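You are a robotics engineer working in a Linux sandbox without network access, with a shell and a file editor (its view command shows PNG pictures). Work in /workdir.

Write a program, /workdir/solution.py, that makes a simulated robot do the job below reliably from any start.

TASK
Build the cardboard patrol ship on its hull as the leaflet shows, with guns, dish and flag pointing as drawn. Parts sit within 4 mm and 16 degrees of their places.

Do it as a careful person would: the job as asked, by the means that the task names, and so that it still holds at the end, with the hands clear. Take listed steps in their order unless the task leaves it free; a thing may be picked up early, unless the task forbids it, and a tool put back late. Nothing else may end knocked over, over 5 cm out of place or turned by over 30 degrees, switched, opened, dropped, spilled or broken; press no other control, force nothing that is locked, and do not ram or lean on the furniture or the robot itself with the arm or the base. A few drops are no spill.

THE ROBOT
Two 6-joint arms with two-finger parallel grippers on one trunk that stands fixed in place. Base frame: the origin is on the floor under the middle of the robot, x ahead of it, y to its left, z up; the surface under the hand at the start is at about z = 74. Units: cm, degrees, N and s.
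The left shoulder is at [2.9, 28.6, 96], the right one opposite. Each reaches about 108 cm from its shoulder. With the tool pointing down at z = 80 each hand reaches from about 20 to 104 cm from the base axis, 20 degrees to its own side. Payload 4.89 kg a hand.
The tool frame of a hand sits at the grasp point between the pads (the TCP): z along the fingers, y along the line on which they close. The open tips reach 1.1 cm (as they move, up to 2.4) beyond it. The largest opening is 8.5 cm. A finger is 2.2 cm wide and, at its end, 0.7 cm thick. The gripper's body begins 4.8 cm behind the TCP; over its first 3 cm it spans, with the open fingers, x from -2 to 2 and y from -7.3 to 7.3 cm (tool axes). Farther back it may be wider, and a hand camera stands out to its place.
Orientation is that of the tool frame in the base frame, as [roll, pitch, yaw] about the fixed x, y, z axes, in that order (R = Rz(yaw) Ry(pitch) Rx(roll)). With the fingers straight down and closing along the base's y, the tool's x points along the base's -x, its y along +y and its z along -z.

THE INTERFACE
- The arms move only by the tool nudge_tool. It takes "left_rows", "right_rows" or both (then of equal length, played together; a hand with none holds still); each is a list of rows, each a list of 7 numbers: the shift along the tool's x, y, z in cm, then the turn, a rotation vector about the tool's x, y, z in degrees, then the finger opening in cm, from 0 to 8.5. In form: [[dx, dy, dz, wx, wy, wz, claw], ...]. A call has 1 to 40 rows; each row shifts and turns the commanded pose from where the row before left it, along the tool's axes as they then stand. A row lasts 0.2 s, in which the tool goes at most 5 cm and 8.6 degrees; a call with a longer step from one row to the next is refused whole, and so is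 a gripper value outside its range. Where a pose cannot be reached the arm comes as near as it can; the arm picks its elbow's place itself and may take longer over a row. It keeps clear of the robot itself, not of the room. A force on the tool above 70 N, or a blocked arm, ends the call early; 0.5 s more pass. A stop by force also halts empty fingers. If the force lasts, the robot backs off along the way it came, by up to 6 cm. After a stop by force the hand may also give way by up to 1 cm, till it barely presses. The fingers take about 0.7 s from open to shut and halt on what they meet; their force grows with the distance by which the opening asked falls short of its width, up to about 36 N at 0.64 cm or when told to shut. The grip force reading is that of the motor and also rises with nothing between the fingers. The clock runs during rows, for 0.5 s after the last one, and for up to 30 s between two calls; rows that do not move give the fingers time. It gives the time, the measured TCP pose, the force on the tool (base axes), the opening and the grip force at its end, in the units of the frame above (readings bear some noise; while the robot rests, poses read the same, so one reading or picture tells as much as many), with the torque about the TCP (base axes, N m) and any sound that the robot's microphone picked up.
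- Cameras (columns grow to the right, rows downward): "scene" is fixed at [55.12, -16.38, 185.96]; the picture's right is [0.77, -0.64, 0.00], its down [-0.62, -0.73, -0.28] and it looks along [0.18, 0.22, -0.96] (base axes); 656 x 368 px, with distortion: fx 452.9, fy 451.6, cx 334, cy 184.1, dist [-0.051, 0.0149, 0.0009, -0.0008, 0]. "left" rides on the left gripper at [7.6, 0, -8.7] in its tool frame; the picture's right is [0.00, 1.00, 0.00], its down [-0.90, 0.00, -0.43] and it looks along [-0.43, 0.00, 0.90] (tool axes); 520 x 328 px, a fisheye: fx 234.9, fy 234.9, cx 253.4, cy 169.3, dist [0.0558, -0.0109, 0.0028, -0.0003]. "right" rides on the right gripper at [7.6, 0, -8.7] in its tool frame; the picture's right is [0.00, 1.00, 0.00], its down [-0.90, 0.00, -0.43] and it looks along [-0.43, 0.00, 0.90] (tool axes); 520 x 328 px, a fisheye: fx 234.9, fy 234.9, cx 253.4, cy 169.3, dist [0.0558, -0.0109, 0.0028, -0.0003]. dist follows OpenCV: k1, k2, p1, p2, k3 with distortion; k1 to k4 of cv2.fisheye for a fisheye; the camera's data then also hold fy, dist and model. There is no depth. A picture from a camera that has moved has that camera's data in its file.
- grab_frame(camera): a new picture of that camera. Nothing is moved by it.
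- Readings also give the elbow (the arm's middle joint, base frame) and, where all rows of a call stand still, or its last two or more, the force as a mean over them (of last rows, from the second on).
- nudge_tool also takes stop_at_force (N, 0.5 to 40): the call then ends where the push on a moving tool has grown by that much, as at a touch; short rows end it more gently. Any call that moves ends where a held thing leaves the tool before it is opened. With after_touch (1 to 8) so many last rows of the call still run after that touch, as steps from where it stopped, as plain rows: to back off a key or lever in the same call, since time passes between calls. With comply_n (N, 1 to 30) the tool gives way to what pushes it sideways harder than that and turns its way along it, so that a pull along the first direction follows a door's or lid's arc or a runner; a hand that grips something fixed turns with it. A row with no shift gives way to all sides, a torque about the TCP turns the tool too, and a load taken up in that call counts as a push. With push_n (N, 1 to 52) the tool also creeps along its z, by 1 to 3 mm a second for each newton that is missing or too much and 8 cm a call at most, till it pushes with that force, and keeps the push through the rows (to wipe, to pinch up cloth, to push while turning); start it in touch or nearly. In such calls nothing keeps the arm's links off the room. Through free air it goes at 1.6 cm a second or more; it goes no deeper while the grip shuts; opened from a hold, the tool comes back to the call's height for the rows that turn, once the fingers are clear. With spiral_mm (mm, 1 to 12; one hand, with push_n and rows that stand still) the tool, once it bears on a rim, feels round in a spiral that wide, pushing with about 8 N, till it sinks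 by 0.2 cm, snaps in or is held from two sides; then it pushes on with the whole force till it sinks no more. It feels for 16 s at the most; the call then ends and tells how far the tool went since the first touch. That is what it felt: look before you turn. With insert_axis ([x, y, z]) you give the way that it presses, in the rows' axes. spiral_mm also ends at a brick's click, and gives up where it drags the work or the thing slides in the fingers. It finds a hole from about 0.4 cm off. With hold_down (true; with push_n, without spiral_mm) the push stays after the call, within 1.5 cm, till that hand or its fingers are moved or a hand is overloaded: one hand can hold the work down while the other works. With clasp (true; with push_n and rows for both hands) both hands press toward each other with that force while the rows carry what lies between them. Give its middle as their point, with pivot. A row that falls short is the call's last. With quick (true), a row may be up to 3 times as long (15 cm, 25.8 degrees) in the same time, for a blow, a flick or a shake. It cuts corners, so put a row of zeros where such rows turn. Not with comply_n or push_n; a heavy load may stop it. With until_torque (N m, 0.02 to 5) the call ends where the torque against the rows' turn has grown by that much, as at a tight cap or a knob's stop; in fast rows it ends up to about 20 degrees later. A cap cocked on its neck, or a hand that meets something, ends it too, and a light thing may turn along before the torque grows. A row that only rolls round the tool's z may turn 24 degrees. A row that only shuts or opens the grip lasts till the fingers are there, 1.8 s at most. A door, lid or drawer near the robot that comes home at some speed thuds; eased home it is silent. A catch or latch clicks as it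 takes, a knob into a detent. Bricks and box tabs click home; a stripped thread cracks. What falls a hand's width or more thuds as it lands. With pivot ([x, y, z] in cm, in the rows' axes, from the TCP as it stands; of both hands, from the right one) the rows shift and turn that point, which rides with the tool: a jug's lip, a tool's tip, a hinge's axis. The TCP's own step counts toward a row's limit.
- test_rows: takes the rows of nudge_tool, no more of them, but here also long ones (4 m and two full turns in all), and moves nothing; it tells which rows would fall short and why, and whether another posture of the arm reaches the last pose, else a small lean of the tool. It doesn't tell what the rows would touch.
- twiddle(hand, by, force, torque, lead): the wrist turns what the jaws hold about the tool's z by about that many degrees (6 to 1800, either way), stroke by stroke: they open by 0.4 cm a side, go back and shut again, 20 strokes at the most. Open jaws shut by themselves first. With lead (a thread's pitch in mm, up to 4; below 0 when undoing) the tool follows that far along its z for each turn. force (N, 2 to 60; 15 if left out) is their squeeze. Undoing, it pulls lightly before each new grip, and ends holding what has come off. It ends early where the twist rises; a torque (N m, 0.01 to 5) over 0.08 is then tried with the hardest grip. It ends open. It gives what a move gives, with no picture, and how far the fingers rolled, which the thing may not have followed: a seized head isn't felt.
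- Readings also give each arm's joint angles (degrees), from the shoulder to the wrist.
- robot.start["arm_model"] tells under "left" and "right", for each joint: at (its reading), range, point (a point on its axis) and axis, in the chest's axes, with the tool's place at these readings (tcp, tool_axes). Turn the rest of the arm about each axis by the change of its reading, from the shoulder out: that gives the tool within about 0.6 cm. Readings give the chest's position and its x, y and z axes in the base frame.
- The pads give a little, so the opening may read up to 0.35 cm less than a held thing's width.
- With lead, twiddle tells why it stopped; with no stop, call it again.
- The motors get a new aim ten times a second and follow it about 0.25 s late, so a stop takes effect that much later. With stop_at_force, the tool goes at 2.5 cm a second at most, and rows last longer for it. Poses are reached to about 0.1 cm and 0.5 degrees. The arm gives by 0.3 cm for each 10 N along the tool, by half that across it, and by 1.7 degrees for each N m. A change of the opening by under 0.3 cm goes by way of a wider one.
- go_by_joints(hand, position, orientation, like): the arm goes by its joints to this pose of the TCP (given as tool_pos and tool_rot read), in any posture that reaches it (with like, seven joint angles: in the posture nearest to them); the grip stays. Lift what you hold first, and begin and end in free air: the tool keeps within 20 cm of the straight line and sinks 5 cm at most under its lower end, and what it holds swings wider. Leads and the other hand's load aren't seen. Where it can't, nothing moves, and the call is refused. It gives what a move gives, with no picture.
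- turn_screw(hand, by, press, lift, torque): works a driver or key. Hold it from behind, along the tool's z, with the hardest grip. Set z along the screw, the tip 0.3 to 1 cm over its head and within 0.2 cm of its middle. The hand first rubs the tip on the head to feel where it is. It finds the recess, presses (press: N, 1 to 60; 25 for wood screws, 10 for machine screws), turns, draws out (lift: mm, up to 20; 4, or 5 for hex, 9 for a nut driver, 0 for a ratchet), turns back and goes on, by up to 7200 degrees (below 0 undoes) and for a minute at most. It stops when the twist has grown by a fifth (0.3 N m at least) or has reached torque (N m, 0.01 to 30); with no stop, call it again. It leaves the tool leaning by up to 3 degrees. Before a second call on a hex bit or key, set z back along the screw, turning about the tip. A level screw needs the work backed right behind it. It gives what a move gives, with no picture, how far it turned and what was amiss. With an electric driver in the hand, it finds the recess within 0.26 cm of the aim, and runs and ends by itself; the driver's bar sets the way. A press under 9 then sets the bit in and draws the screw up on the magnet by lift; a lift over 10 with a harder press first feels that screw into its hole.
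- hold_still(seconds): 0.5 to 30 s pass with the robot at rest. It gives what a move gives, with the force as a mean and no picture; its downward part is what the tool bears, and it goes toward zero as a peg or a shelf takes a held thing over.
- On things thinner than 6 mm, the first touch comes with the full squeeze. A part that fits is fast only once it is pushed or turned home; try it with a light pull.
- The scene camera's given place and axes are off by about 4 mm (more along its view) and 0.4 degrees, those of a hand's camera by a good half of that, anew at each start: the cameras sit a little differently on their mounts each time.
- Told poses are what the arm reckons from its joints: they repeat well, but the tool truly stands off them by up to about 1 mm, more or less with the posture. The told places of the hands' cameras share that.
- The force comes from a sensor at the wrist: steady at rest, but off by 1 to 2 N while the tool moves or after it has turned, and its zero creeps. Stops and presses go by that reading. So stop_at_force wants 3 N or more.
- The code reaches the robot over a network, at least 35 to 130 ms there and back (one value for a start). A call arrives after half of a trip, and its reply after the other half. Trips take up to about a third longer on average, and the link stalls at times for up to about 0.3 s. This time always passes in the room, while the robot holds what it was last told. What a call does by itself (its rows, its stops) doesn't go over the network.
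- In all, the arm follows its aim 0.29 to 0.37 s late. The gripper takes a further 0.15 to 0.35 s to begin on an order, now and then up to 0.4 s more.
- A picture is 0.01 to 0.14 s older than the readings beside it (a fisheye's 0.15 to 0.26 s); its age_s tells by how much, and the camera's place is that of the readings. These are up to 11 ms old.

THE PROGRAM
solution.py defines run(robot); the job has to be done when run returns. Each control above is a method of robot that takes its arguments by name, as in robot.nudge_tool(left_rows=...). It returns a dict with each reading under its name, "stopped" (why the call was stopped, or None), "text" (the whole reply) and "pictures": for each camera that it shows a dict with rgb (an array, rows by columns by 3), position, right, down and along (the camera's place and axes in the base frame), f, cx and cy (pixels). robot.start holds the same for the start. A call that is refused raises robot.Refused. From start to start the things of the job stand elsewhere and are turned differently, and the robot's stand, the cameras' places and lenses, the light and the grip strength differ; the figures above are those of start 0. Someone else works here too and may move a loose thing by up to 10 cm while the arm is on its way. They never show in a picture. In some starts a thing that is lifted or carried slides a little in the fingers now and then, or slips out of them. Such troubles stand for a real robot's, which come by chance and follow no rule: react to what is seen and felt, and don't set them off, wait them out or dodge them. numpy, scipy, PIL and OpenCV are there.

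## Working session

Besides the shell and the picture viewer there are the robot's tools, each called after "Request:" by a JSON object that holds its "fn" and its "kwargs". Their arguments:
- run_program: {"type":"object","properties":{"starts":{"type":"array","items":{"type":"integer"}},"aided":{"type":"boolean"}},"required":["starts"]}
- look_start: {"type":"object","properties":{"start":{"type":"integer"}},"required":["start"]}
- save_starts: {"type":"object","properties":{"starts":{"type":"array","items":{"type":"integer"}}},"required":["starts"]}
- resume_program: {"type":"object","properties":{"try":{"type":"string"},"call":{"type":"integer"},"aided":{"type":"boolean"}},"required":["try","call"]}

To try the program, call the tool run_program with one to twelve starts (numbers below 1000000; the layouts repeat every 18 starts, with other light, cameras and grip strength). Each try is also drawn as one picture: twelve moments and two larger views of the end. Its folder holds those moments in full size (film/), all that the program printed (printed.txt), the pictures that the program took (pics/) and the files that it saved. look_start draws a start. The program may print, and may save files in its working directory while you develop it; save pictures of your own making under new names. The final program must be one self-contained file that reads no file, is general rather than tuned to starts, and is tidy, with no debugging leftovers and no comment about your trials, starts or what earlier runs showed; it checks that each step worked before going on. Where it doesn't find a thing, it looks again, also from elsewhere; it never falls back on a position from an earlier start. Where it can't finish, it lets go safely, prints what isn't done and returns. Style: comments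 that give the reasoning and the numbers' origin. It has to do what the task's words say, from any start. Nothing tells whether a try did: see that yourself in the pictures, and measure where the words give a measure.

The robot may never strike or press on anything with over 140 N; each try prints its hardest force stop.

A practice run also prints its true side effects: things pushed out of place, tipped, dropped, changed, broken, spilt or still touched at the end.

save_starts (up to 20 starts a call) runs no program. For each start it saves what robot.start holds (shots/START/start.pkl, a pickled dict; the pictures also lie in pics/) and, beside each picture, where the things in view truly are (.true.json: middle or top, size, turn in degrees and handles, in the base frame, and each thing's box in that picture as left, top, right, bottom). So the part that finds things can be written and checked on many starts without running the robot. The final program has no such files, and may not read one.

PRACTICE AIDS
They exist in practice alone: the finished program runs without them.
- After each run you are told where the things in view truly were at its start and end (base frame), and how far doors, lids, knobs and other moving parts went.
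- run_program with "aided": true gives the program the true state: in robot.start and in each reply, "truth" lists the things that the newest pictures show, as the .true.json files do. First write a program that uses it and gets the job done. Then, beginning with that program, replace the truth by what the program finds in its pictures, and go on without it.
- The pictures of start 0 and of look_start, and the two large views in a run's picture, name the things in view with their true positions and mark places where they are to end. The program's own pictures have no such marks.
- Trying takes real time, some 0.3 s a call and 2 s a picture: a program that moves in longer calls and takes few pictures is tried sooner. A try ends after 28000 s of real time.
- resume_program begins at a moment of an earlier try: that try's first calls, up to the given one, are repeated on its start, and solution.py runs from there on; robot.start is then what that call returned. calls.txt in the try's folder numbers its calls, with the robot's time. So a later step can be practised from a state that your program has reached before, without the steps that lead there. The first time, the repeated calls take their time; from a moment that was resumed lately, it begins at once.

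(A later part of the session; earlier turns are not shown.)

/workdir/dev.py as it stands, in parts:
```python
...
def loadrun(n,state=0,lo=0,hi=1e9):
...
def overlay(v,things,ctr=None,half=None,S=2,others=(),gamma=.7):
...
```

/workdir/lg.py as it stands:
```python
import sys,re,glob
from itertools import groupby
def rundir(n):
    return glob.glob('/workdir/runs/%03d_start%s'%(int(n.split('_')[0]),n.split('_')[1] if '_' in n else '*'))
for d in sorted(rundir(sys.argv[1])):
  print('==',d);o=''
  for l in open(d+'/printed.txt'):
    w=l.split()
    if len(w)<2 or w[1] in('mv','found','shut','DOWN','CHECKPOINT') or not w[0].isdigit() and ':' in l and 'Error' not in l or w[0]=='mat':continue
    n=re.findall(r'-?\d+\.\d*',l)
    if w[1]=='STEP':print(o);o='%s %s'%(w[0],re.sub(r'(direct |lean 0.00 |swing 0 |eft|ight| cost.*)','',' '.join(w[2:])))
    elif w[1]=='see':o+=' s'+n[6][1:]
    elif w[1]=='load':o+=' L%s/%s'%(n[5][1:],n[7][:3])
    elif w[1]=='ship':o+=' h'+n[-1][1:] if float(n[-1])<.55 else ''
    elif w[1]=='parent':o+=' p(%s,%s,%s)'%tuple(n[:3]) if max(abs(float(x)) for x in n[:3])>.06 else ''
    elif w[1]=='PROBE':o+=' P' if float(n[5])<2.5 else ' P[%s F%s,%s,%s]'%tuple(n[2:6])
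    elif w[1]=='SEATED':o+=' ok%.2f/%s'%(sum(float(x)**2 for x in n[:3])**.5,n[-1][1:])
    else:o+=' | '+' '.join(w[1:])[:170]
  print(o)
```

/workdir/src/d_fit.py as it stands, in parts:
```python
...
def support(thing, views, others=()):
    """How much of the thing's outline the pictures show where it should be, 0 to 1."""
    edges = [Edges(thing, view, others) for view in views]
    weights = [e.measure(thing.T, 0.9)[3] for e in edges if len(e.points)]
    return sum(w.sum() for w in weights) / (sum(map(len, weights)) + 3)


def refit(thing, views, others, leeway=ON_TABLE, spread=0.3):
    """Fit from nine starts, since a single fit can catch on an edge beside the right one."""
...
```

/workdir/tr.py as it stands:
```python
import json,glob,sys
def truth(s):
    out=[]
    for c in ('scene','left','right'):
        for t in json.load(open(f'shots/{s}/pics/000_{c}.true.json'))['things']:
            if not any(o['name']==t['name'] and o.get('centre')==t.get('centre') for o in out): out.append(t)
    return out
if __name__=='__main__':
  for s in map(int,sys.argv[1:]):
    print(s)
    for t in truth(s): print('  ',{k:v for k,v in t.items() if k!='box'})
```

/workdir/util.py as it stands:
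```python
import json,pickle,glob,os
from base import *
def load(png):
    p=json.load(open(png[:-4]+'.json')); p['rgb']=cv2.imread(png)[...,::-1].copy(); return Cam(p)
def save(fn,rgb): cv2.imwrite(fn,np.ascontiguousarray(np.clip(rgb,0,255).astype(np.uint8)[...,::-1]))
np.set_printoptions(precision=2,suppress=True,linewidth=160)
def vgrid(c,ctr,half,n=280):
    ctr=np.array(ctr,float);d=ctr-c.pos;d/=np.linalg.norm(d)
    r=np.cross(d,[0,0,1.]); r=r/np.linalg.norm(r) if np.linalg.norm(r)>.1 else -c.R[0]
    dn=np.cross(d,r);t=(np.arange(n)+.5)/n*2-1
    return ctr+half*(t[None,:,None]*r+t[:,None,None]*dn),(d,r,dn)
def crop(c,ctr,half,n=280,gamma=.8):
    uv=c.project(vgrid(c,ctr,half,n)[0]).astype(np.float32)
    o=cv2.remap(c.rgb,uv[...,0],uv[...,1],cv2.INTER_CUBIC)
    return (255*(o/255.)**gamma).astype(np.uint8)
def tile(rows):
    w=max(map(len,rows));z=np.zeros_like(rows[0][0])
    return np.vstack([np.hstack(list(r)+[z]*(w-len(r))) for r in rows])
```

```bash
cd /workdir && python lg.py 12; for s in 4 8; do grep -v '^$' runs/012_start$s/printed.txt | tail -22 | cut -c1-200; done
```

```text
== /workdir/runs/012_start3
 | cal left [ 0.27 -0.17 -0.28 0.1 0.38 -0.11] [61.79 0.95 74.02] 0.74 | cal right [-0.02 -0.14 0.07 0.06 0.04 0.07] [61.87 0.83 74.03] 0.74
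65 anchor locker r w 1.80 s.67 s.78 s.61 L.54/0.3 L.90/0.4 L.76/0.3 P ok0.02/.62
83 gun platform l w 2.94 s.81 s.75 s.76 L.76/0.5 L.80/0.6 L.73/0.4 P ok0.04/.76
102 deckhouse l w 5.80 s.82 s.81 s.80 L.81/0.1 L.79/0.1 L.79/0.0 P ok0.04/.78
120 tube cradle l w 5.80 s.79 s.74 s.71 L.71/0.3 L.69/0.3 L.74/0.3 P ok0.02/.73
138 tube bundle r w 5.00 s.89 s.76 s.66 L.69/0.5 L.77/0.3 L.85/0.3 P ok0.07/.74
157 tube bundle r w 5.00 s.88 s.52 s.51 L.54/0.2 L.76/0.5 L.85/0.3 P ok0.09/.77
175 helideck r w 5.80 s.91 s.85 s.84 L.86/0.1 L.79/0.1 L.77/0.1 P ok0.03/.81
193 hangar r w 5.80 s.71 s.65 s.74 L.75/0.3 L.74/0.7 L.74/0.5 P ok0.05/.78
211 bridge l w 4.60 s.78 s.68 s.66 L.67/0.4 L.58/1.7 L.57/1.8 | TROUBLE it has slid in the fingers
230 bridge l w 4.60 s.72 s.58 s.53 L.52/0.1 L.57/1.9 | TROUBLE it has slid in the fingers
246 bridge r w 4.60 s.67 s.66 s.70 L.65/0.0 L.77/0.1 L.70/0.1 P ok0.01/.78
265 small gun l w 1.40 s.74 s.76 s.69 L.64/0.1 L.70/0.3 L.62/0.3 P ok0.07/.82
284 small gun r w 1.40 s.72 s.69 s.61 L.57/0.2 L.68/0.6 L.62/0.4 P ok0.04/.65
303 small gun r w 1.40 s.86 s.73 s.73 L.42/0.6 L.70/0.2 L.61/0.2 P ok0.05/.75
321 small gun r w 1.40 s.88 s.75 s.76 L.63/0.1 L.69/0.2 L.56/0.3 P ok0.10/.78
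339 radome r w 1.80 s.89 s.85 s.76 L.65/0.4 L.70/0.1 L.69/0.3 P ok0.14/.88
357 main gun l w 2.50 s.74 s.66 s.74 L.66/0.4 L.70/0.4 L.65/0.3 P ok0.05/.68
376 mast tower l w 2.34 s.64 s.71 s.74 L.73/0.7 L.76/0.6 L.73/0.7 P ok0.02/.61
394 mast platform r w 3.00 s.80 s.82 s.83 L.79/0.1 L.78/0.2 L.72/0.2 P ok0.04/.58
413 radar dish r w 1.40 s.72 s.58 s.62 L.65/0.6 L.85/0.7 L.79/0.7 P ok0.06/.67
431 mast r lean 20.00 w 1.40 s.70 s.69 s.64 L.55/0.6 L.72/0.4 L.67/0.3 P ok0.09/.70
449 red flag r w 1.30 s.71 s.62 s.67 L.56/0.2 L.60/0.3 L.62/0.3 p(-0.11,0.02,0.04) P ok0.19/.70
== /workdir/runs/012_start4
 | cal left [-0.09 0.1 0.04 0.14 -0.1 -0.2 ] [63.54 8.02 74.02] 0.74 | cal right [-0.06 -0.12 -0.19 0.09 -0.17 0.07] [63.44 8.07 73.96] 0.77
65 anchor locker l w 1.80 s.85 s.38 s.47 L.52/0.7 L.69/0.4 L.55/0.5 P ok0.06/.81
84 gun platform l w 2.94 s.70 s.76 s.67 L.70/0.4 L.74/0.4 L.74/0.3 P ok0.04/.75
102 deckhouse l w 5.80 s.85 s.82 s.85 L.85/0.1 L.75/0.2 L.77/0.2 P ok0.05/.81
120 tube cradle l w 5.80 s.81 s.77 s.70 L.73/0.0 L.71/0.1 L.75/0.0 P ok0.02/.76
138 tube bundle l w 5.00 s.87 s.65 s.76 L.89/0.1 L.79/0.3 L.78/0.2 P ok0.09/.63
156 tube bundle l w 5.00 s.61 s.73 s.59 L.80/0.3 L.79/0.5 L.84/0.3 P ok0.09/.62
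174 helideck r w 5.80 s.88 s.82 s.80 L.79/0.0 L.75/0.1 L.79/0.0 P ok0.01/.84
193 hangar r w 5.80 s.85 s.84 s.82 L.76/0.1 L.84/0.2 L.78/0.1 P ok0.08/.81
211 bridge l w 4.60 s.72 s.71 s.60 L.57/0.2 L.62/0.2 L.65/0.3 P ok0.08/.78
230 small gun l w 1.40 s.63 s.62 s.59 L.67/0.6 L.54/0.5 L.55/0.5 P ok0.11/.72
248 small gun l w 1.40 s.66 s.72 s.67 L.66/0.6 L.57/0.8 L.54/0.6 P ok0.05/.78
266 small gun r lean 10.00 w 1.40 s.87 s.75 s.70 L.69/0.1 L.71/0.0 L.76/0.2 P ok0.06/.77
285 small gun r w 1.40 s.83 s.74 s.68 L.74/0.4 L.78/0.8 L.65/0.2 P ok0.07/.77
303 radome r w 1.80 s.90 s.84 s.85 L.54/0.6 L.59/0.4 L.78/0.5 P ok0.10/.90
321 main gun l w 2.50 s.58 s.70 s.70 L.72/0.1 L.72/0.1 L.67/0.1 P ok0.09/.66
340 mast tower l w 2.34 s.63 s.75 s.81 L.82/0.4 L.80/0.4 L.75/0.5 P ok0.10/.64
358 mast platform r w 3.00 s.81 s.81 s.75 L.75/0.0 | extra {'heard': 'thud'} | TROUBLE a move ended early: stopped in row 30 (right hand): the held thing left the tool; the commanded pose is now the measured one | SEEK mast platform True [(np.float64(0.73), array([74.92, 5.32, 74.62]), 166), (np.float64(0.42), array([75.16, 5.16, 75.04]), 0), (np.float64(0.42), array([75.14, 5.2 ,  | "solution.py", line 1619, in run | "solution.py", line 1568, in run | "solution.py", line 1610, in mount | "solution.py", line 1561, in mount | Trouble(f"the {step.name} could not be mounted")
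== /workdir/runs/012_start8
 | cal left [ 0.05 0.08 -0.02 -0. 0.03 0.1 ] [73.5 10.99 74.01] 0.74 | cal right [ 0.06 -0.16 -0.1 -0.34 -0.33 -0.04] [73.35 10.98 74.05] 0.76
65 anchor locker l w 1.80 s.68 s.57 s.58 L.61/0.2 L.80/0.3 L.56/0.2 P ok0.01/.81
84 gun platform l w 2.94 s.84 s.74 s.74 L.67/0.2 L.75/0.2 L.73/0.3 P ok0.04/.76
102 deckhouse l w 5.80 s.82 s.82 s.82 L.82/0.1 L.73/7.4 | TROUBLE it has slid in the fingers
118 deckhouse l w 5.80 s.85 s.80 s.78 L.78/0.1 L.72/0.1 L.75/0.1 P ok0.03/.82
136 tube cradle l w 5.80 s.80 s.76 s.77 L.76/0.1 L.73/0.1 L.76/0.1 P ok0.03/.74
154 tube bundle l lean 10.00 w 5.00 s.85 s.69 s.62 L.75/0.3 L.62/0.9 L.83/0.2 P ok0.04/.79
172 tube bundle l w 5.00 s.89 s.68 s.70 L.71/0.2 L.67/0.2 L.88/0.0 P ok0.07/.75
190 helideck r w 5.80 s.92 s.01 | TROUBLE it is not where it was | SEEK helideck True [(np.float64(0.88), array([ 84.84, -13.08, 74.62]), 180), (np.float64(0.88), array([ 84.84, -13.08, 74.64]), 0), (np.float64(0.88), array([ 84.84, -13. | "solution.py", line 1619, in run | "solution.py", line 1568, in run | "solution.py", line 1610, in mount | "solution.py", line 1561, in mount | Trouble(f"the {step.name} could not be mounted")
 369    mv r 3 [64.   15.44 97.6 ] e [ 0.04 -0.06  0.04] 0.10 F [ 3.57 -6.09  2.82] M [102.  76.  18.] w 2.08 
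 370    mv r 7 [ 64.03  15.47 102.58] e [ 0.07 -0.03  0.02] 0.10 F [ 3.72 -6.16  2.96] M [102.  75.  19.] w 2.08 
 371    mv r 24 [ 41.95 -60.02 109.86] e [-0.05 -0.02 -0.14] 0.14 F [ 1.34 -2.98  1.17] M [36. 40.  9.] w 2.08 
 372    mv l 22 [62.06  8.44 93.15] e [0.07 0.01 0.15] 0.50 F [ 0.25 -3.56 -2.97] M [36.  9. 11.] w 8.53 
 374    mv l 12 [62.03 22.49 89.03] e [0.04 0.06 0.03] 0.50 F [-0.18 -3.25 -2.84] M [36. -5. 10.] w 8.53 
 376    mv l 8 [69.01 15.41 89.06] e [ 0.02 -0.02  0.06] 0.50 F [-0.36 -3.22 -2.3 ] M [33. -5.  9.] w 8.53 
 378    mv l 8 [76.   22.48 87.01] e [0.01 0.05 0.01] 0.41 F [-0.18 -3.83 -2.5 ] M [46. -3.  9.] w 8.53 
 380    mv l 6 [76.03  8.41 87.06] e [ 0.04 -0.02  0.06] 0.30 F [-0.12 -3.63 -3.06] M [33. -8. 10.] w 8.53 
 381 SEEK mast platform True [(np.float64(0.73), array([74.92,  5.32, 74.62]), 166), (np.float64(0.42), array([75.16,  5.16, 75.04]), 0), (np.float64(0.42), array([75.14,  5.2 , 75.04]), 0), (np.float
Traceback (most recent call last):
  File "solution.py", line 1619, in run
    try: _run(robot)
         ~~~~^^^^^^^
  File "solution.py", line 1568, in run
    builder.mount(step)
    ~~~~~~~~~~~~~^^^^^^
  File "solution.py", line 1610, in mount
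    dump(s,len(s.bench.mounted));_mount(s,step)
                                 ~~~~~~^^^^^^^^
  File "solution.py", line 1561, in mount
    raise Trouble(f"the {step.name} could not be mounted")
<run_path>.Trouble: the mast platform could not be mounted
helideck: it is not where it was
 195 TROUBLE it is not where it was
 196    mv r 7 [ 91.81 -11.36  83.33] e [ 0.01 -0.02 -0.04] 0.21 F [-2.71 -4.4  -5.09] M [46. 16. 12.] w 7.46 
 197    mv r 22 [ 89.86 -18.34  86.95] e [ 0.07  0.01 -0.05] 0.32 F [ 0.59 -0.08 -0.23] M [5. 7. 2.] w 8.50 
 199    mv r 8 [88.42 -4.92 86.97] e [-0.01  0.05 -0.03] 0.32 F [ 0.2  -0.27  0.28] M [6. 3. 1.] w 8.50 
 201    mv r 7 [ 91.62 -13.11  87.  ] e [0.04 0.   0.  ] 0.32 F [ 0.35 -0.65  0.08] M [4. 8. 1.] w 8.50 
 203    mv r 4 [90.7  -9.37 87.01] e [-0.03  0.01  0.01] 0.32 F [ 0.39 -0.16  0.05] M [5. 9. 0.] w 8.50 
 205    mv r 6 [ 94.06 -20.7   87.05] e [-0.01  0.    0.05] 0.32 F [ 0.43 -0.6   0.08] M [ 1.  5. -1.] w 8.50 
 206 SEEK helideck True [(np.float64(0.88), array([ 84.84, -13.08,  74.62]), 180), (np.float64(0.88), array([ 84.84, -13.08,  74.64]), 0), (np.float64(0.88), array([ 84.84, -13.08,  74.62]), 180), (np
Traceback (most recent call last):
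  File "solution.py", line 1619, in run
    try: _run(robot)
         ~~~~^^^^^^^
  File "solution.py", line 1568, in run
    builder.mount(step)
    ~~~~~~~~~~~~~^^^^^^
  File "solution.py", line 1610, in mount
    dump(s,len(s.bench.mounted));_mount(s,step)
                                 ~~~~~~^^^^^^^^
  File "solution.py", line 1561, in mount
    raise Trouble(f"the {step.name} could not be mounted")
<run_path>.Trouble: the helideck could not be mounted
```

```bash
cd /workdir && awk '$1>=358 && $1<=369' runs/012_start4/printed.txt | cut -c1-220; echo; awk '$1>=108 && $1<=118' runs/012_start8/printed.txt | cut -c1-200; echo; awk '$1>=218 && $1<=241 && $2!="mv"' runs/012_start3/printed.txt | cut -c1-200; sed -n 366,370p runs/012_start4/calls.txt | cut -c1-300; grep -h CHECKPOINT runs/012_start3/printed.txt | sed -n '1p;2p;3p;$p'
```

```text
 358   ship [0.01 -0.01 -0.06|0.0 -0.0 0.1] [63.5   8.02 74.01] 0.70
 358   SEATED [-0.05 -0.07 0.06|0.1 0.1 -0.3] 0.39 0.64
 358 CHECKPOINT 16 clock 591.00 cpu 54.07
 358 STEP mast platform direct right lean 0.00 swing 0 w 3.00 cost 1.21
 359    mv l 21 [ 41.97  59.99 110.1 ] e [-0.03 -0.01  0.1 ] 0.41 F [-0.68 -2.82 -2.8 ] M [33. -4. 11.] w 3.32 
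 360    mv r 26 [ 95.12 -23.27  84.15] e [0.05 0.1  0.04] 0.12 F [ 0.51 -1.45  0.04] M [24.  2.  2.] w 4.56 
 361   see [0.01 0.00 -0.00|-0.0 -0.0 -0.2] 0.81 0.81 73.99
 362    mv r 11 [ 93.04 -19.33  79.62] e [ 0.06 -0.01  0.  ] 0.28 F [ 0.82 -0.99 -0.06] M [14. 12.  2.] w 4.56 
 363   see [-0.01 -0.01 -0.01|-0.0 -0.0 -0.1] 0.81 0.81 73.98
 364    mv r 9 [ 93.04 -19.32  76.62] e [0.05 0.   0.03] 0.27 F [ 0.09 -0.03 -0.16] M [-1. -1.  0.] w 4.56 
 365   see [-0.01 -0.02 -0.01|-0.0 -0.0 -0.0] 0.75 0.75 73.97
 366    mv r 3 [ 93.03 -19.31  76.62] e [0.02 0.01 0.02] 0.40 F [-0.13 -0.13 -0.12] M [ 3. -3.  1.] w 3.00 
 366   shut [0.00 -0.03 0.00|-0.1 0.0 0.2] dw 0.00
 367   load [-0.02  0.02  0.02] 0.17 sup 0.73 0.75 px [0.31 0.08]
 368    extra {'heard': 'thud'}
 368    mv r 31 [63.96 15.5  97.56] e [ 0.34 -0.44 -0.1 ] 2.43 F [ 3.38 -6.09  2.44] M [96. 67. 19.] w 2.08 stopped in row 30 (right hand): the held thing left the tool; the commanded pose is now the measured one
 368 TROUBLE a move ended early: stopped in row 30 (right hand): the held thing left the tool; the commanded pose is now the measured one
 369    mv r 3 [64.   15.44 97.6 ] e [ 0.04 -0.06  0.04] 0.10 F [ 3.57 -6.09  2.82] M [102.  76.  18.] w 2.08 

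 108   see [0.01 0.02 -0.03|0.1 -0.1 -0.0] 0.82 0.82 74.07
 109    mv l 3 [89.2  43.58 76.6 ] e [-0.   -0.01  0.03] 0.09 F [0.25 0.07 0.03] M [ 2.  6. -1.] w 5.81 
 109   shut [-0.00 -0.02 0.00|-0.0 0.0 -0.0] dw 0.01
 110   load [0.   0.02 0.01] 0.30 sup 0.76 0.82 px [0.32 0.18]
 111    mv l 27 [73.57  6.51 88.63] e [0.02 0.   0.03] 0.34 F [-0.22 -1.39  1.73] M [19. 17. -5.] w 5.81 
 112   load [-0.01  0.01  0.67] 0.59 sup 0.15 0.73 px [1.53 7.46]
 112 TROUBLE it has slid in the fingers
 113    mv l 3 [73.57  6.51 88.63] e [0.01 0.   0.02] 0.27 F [-0.18 -1.22  1.55] M [16. 14. -8.] w 5.81 
 114    mv l 14 [56.62 28.81 78.04] e [ 0.05 -0.03  0.01] 0.23 F [-0.03 -1.24  1.22] M [15.  7. -4.] w 5.81 
 115    mv l 11 [56.61 28.81 77.3 ] e [ 0.04 -0.03  0.77] 0.23 F [ 0.3 -0.1  0.9] M [1. 9. 1.] w 5.81 stopped in row 9 (left hand): the force on the tool changed by as much as was asked; the commanded
 116    mv l 3 [56.6  28.81 77.3 ] e [-0.01  0.    0.  ] 0.00 F [ 0.2   0.14 -0.03] M [-3.  6.  1.] w 6.79 
 117    mv l 8 [56.59 28.81 82.52] e [-0.02  0.    0.01] 0.00 F [ 0.13 -0.08 -0.35] M [1. 6. 0.] w 6.79 
 118    mv l 7 [56.59 28.79 87.48] e [-0.01 -0.02 -0.03] 0.00 F [ 0.03  0.17 -0.52] M [-5.  3. -2.] w 6.79 
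 118 STEP deckhouse direct left lean 0.00 swing 0 w 5.80 cost 0.83

 218   see [0.01 0.01 0.00|0.1 0.0 -0.2] 0.66 0.66 74.02
 219   shut [0.00 -0.06 0.00|-0.2 -0.0 0.1] dw 0.00
 220   load [-0.03  0.01  0.01] 0.44 sup 0.61 0.67 px [0.26 0.41]
 222   load [ 0.  -0.   0.1] 2.88 sup 0.57 0.58 px [0.25 1.74]
 222   ship [-0.02 -0.10 0.04|-0.0 0.0 0.1] [61.82  0.87 74.03] 0.73
 224   load [-0.01  0.    0.12] 2.83 sup 0.56 0.57 px [0.32 1.81]
 224 TROUBLE it has slid in the fingers
 230 STEP bridge direct left lean 0.00 swing 0 w 4.60 cost 0.78
 232   see [0.10 -0.07 0.01|0.0 0.0 -0.1] 0.72 0.72 74.01
 234   see [-0.01 0.01 0.01|0.0 0.0 -0.0] 0.58 0.58 74.01
 236   see [-0.01 0.01 -0.02|-0.0 0.1 0.1] 0.53 0.53 74.00
 237   shut [0.00 0.03 0.00|0.1 -0.0 -0.1] dw 0.00
 238   load [ 0.02  0.02 -0.03] 0.45 sup 0.48 0.52 px [0.49 0.15]
 240   load [ 0.04 -0.    0.07] 2.46 sup 0.60 0.57 px [0.17 1.91]
 240 TROUBLE it has slid in the fingers
366 610.5 s nudge_tool
367 610.6 s grab_frame
368 617.2 s nudge_tool
369 618.5 s nudge_tool
370 620.6 s nudge_tool
  65 CHECKPOINT 0 clock 98.30 cpu 24.12
  83 CHECKPOINT 1 clock 127.20 cpu 25.53
 102 CHECKPOINT 2 clock 164.00 cpu 26.71
 449 CHECKPOINT 19 clock 774.50 cpu 64.91
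```

View /workdir/runs/012_start3/film.png

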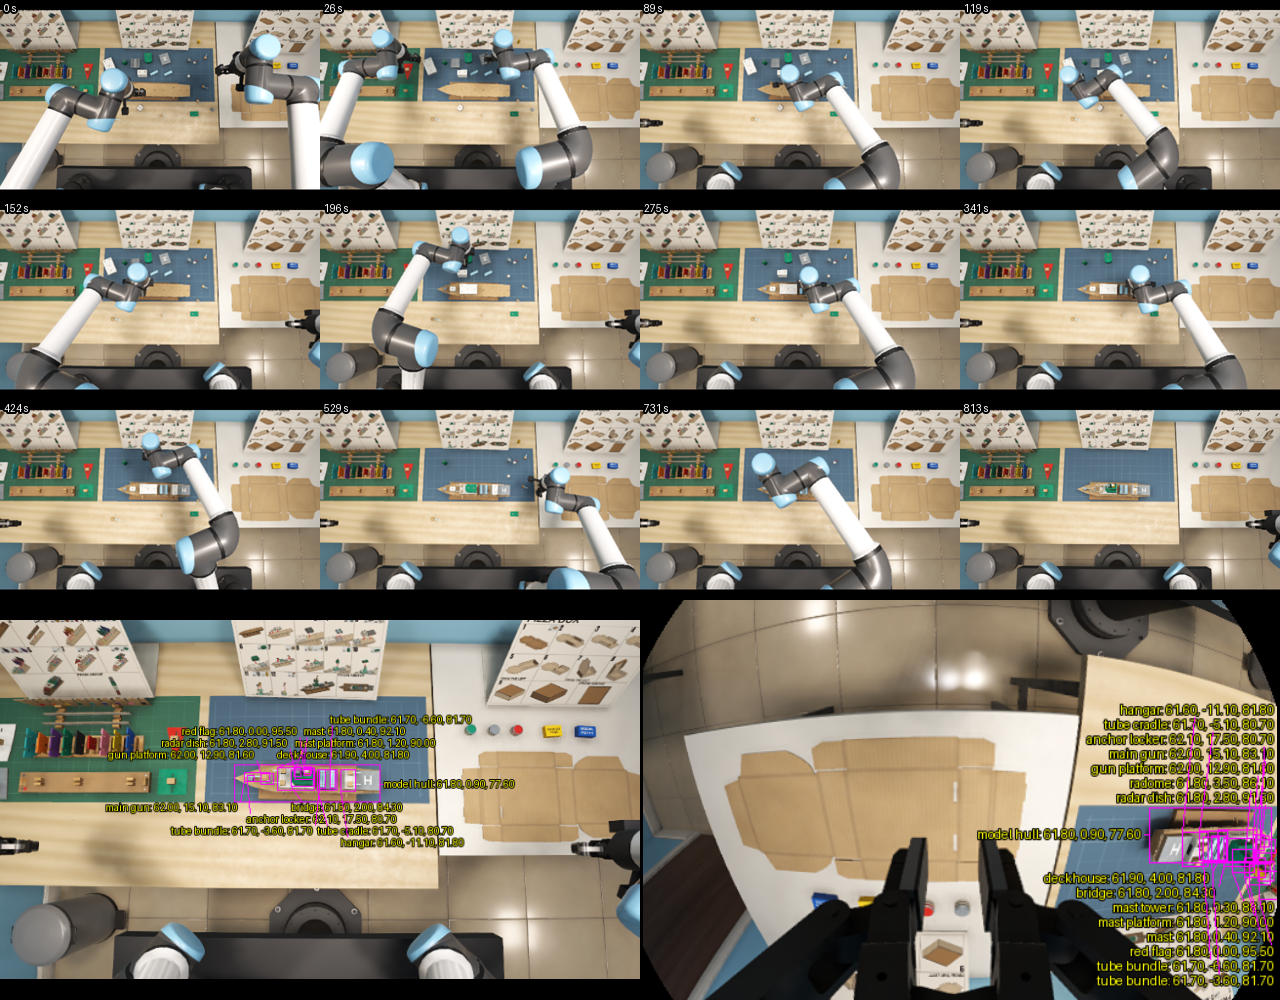

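```bash
cd /workdir
cat > t1.py <<'E'
from dev import *
H,B,V=loadrun('12_3',4,138,175)
ims=[]
for p in B.loose:
    if p.name=='tube bundle':
        vs=sorted([v for v in V.values() if not v.load and support(p,[v])>.45],key=lambda v:np.linalg.norm(v.eye-p.middle))[:3]
        refit(p,vs,[])
        ims.append([overlay(v,[p] if k==1 else [],p.middle,60,3) for k,v in enumerate(vs)])
save('tmp/a.png',tile(ims))
E
python t1.py; python tplan.py 0 7 8 9 10 11; ls tmp/*.png
```

```text
0 ndle:RELAY r10/1.3>r0/1.8 5
7 flag:r20/3.7 5
8 ngar:r20/4.6 dome:l0/1.5(3s) 6
9 ngar:l20/3.1 4
10 adle:l10/5.2 dome:r0/1.5(3s) 6
11 ndle:r10/4.9 dome:r20/3.1 5
tmp/a.png
tmp/leaf.png
tmp/m0.png
tmp/m1.png
tmp/m2.png
tmp/p0.png
tmp/p1.png
tmp/p2.png
tmp/p3.png
tmp/s0.png
tmp/s1.png
tmp/s2.png
tmp/s3.png
```

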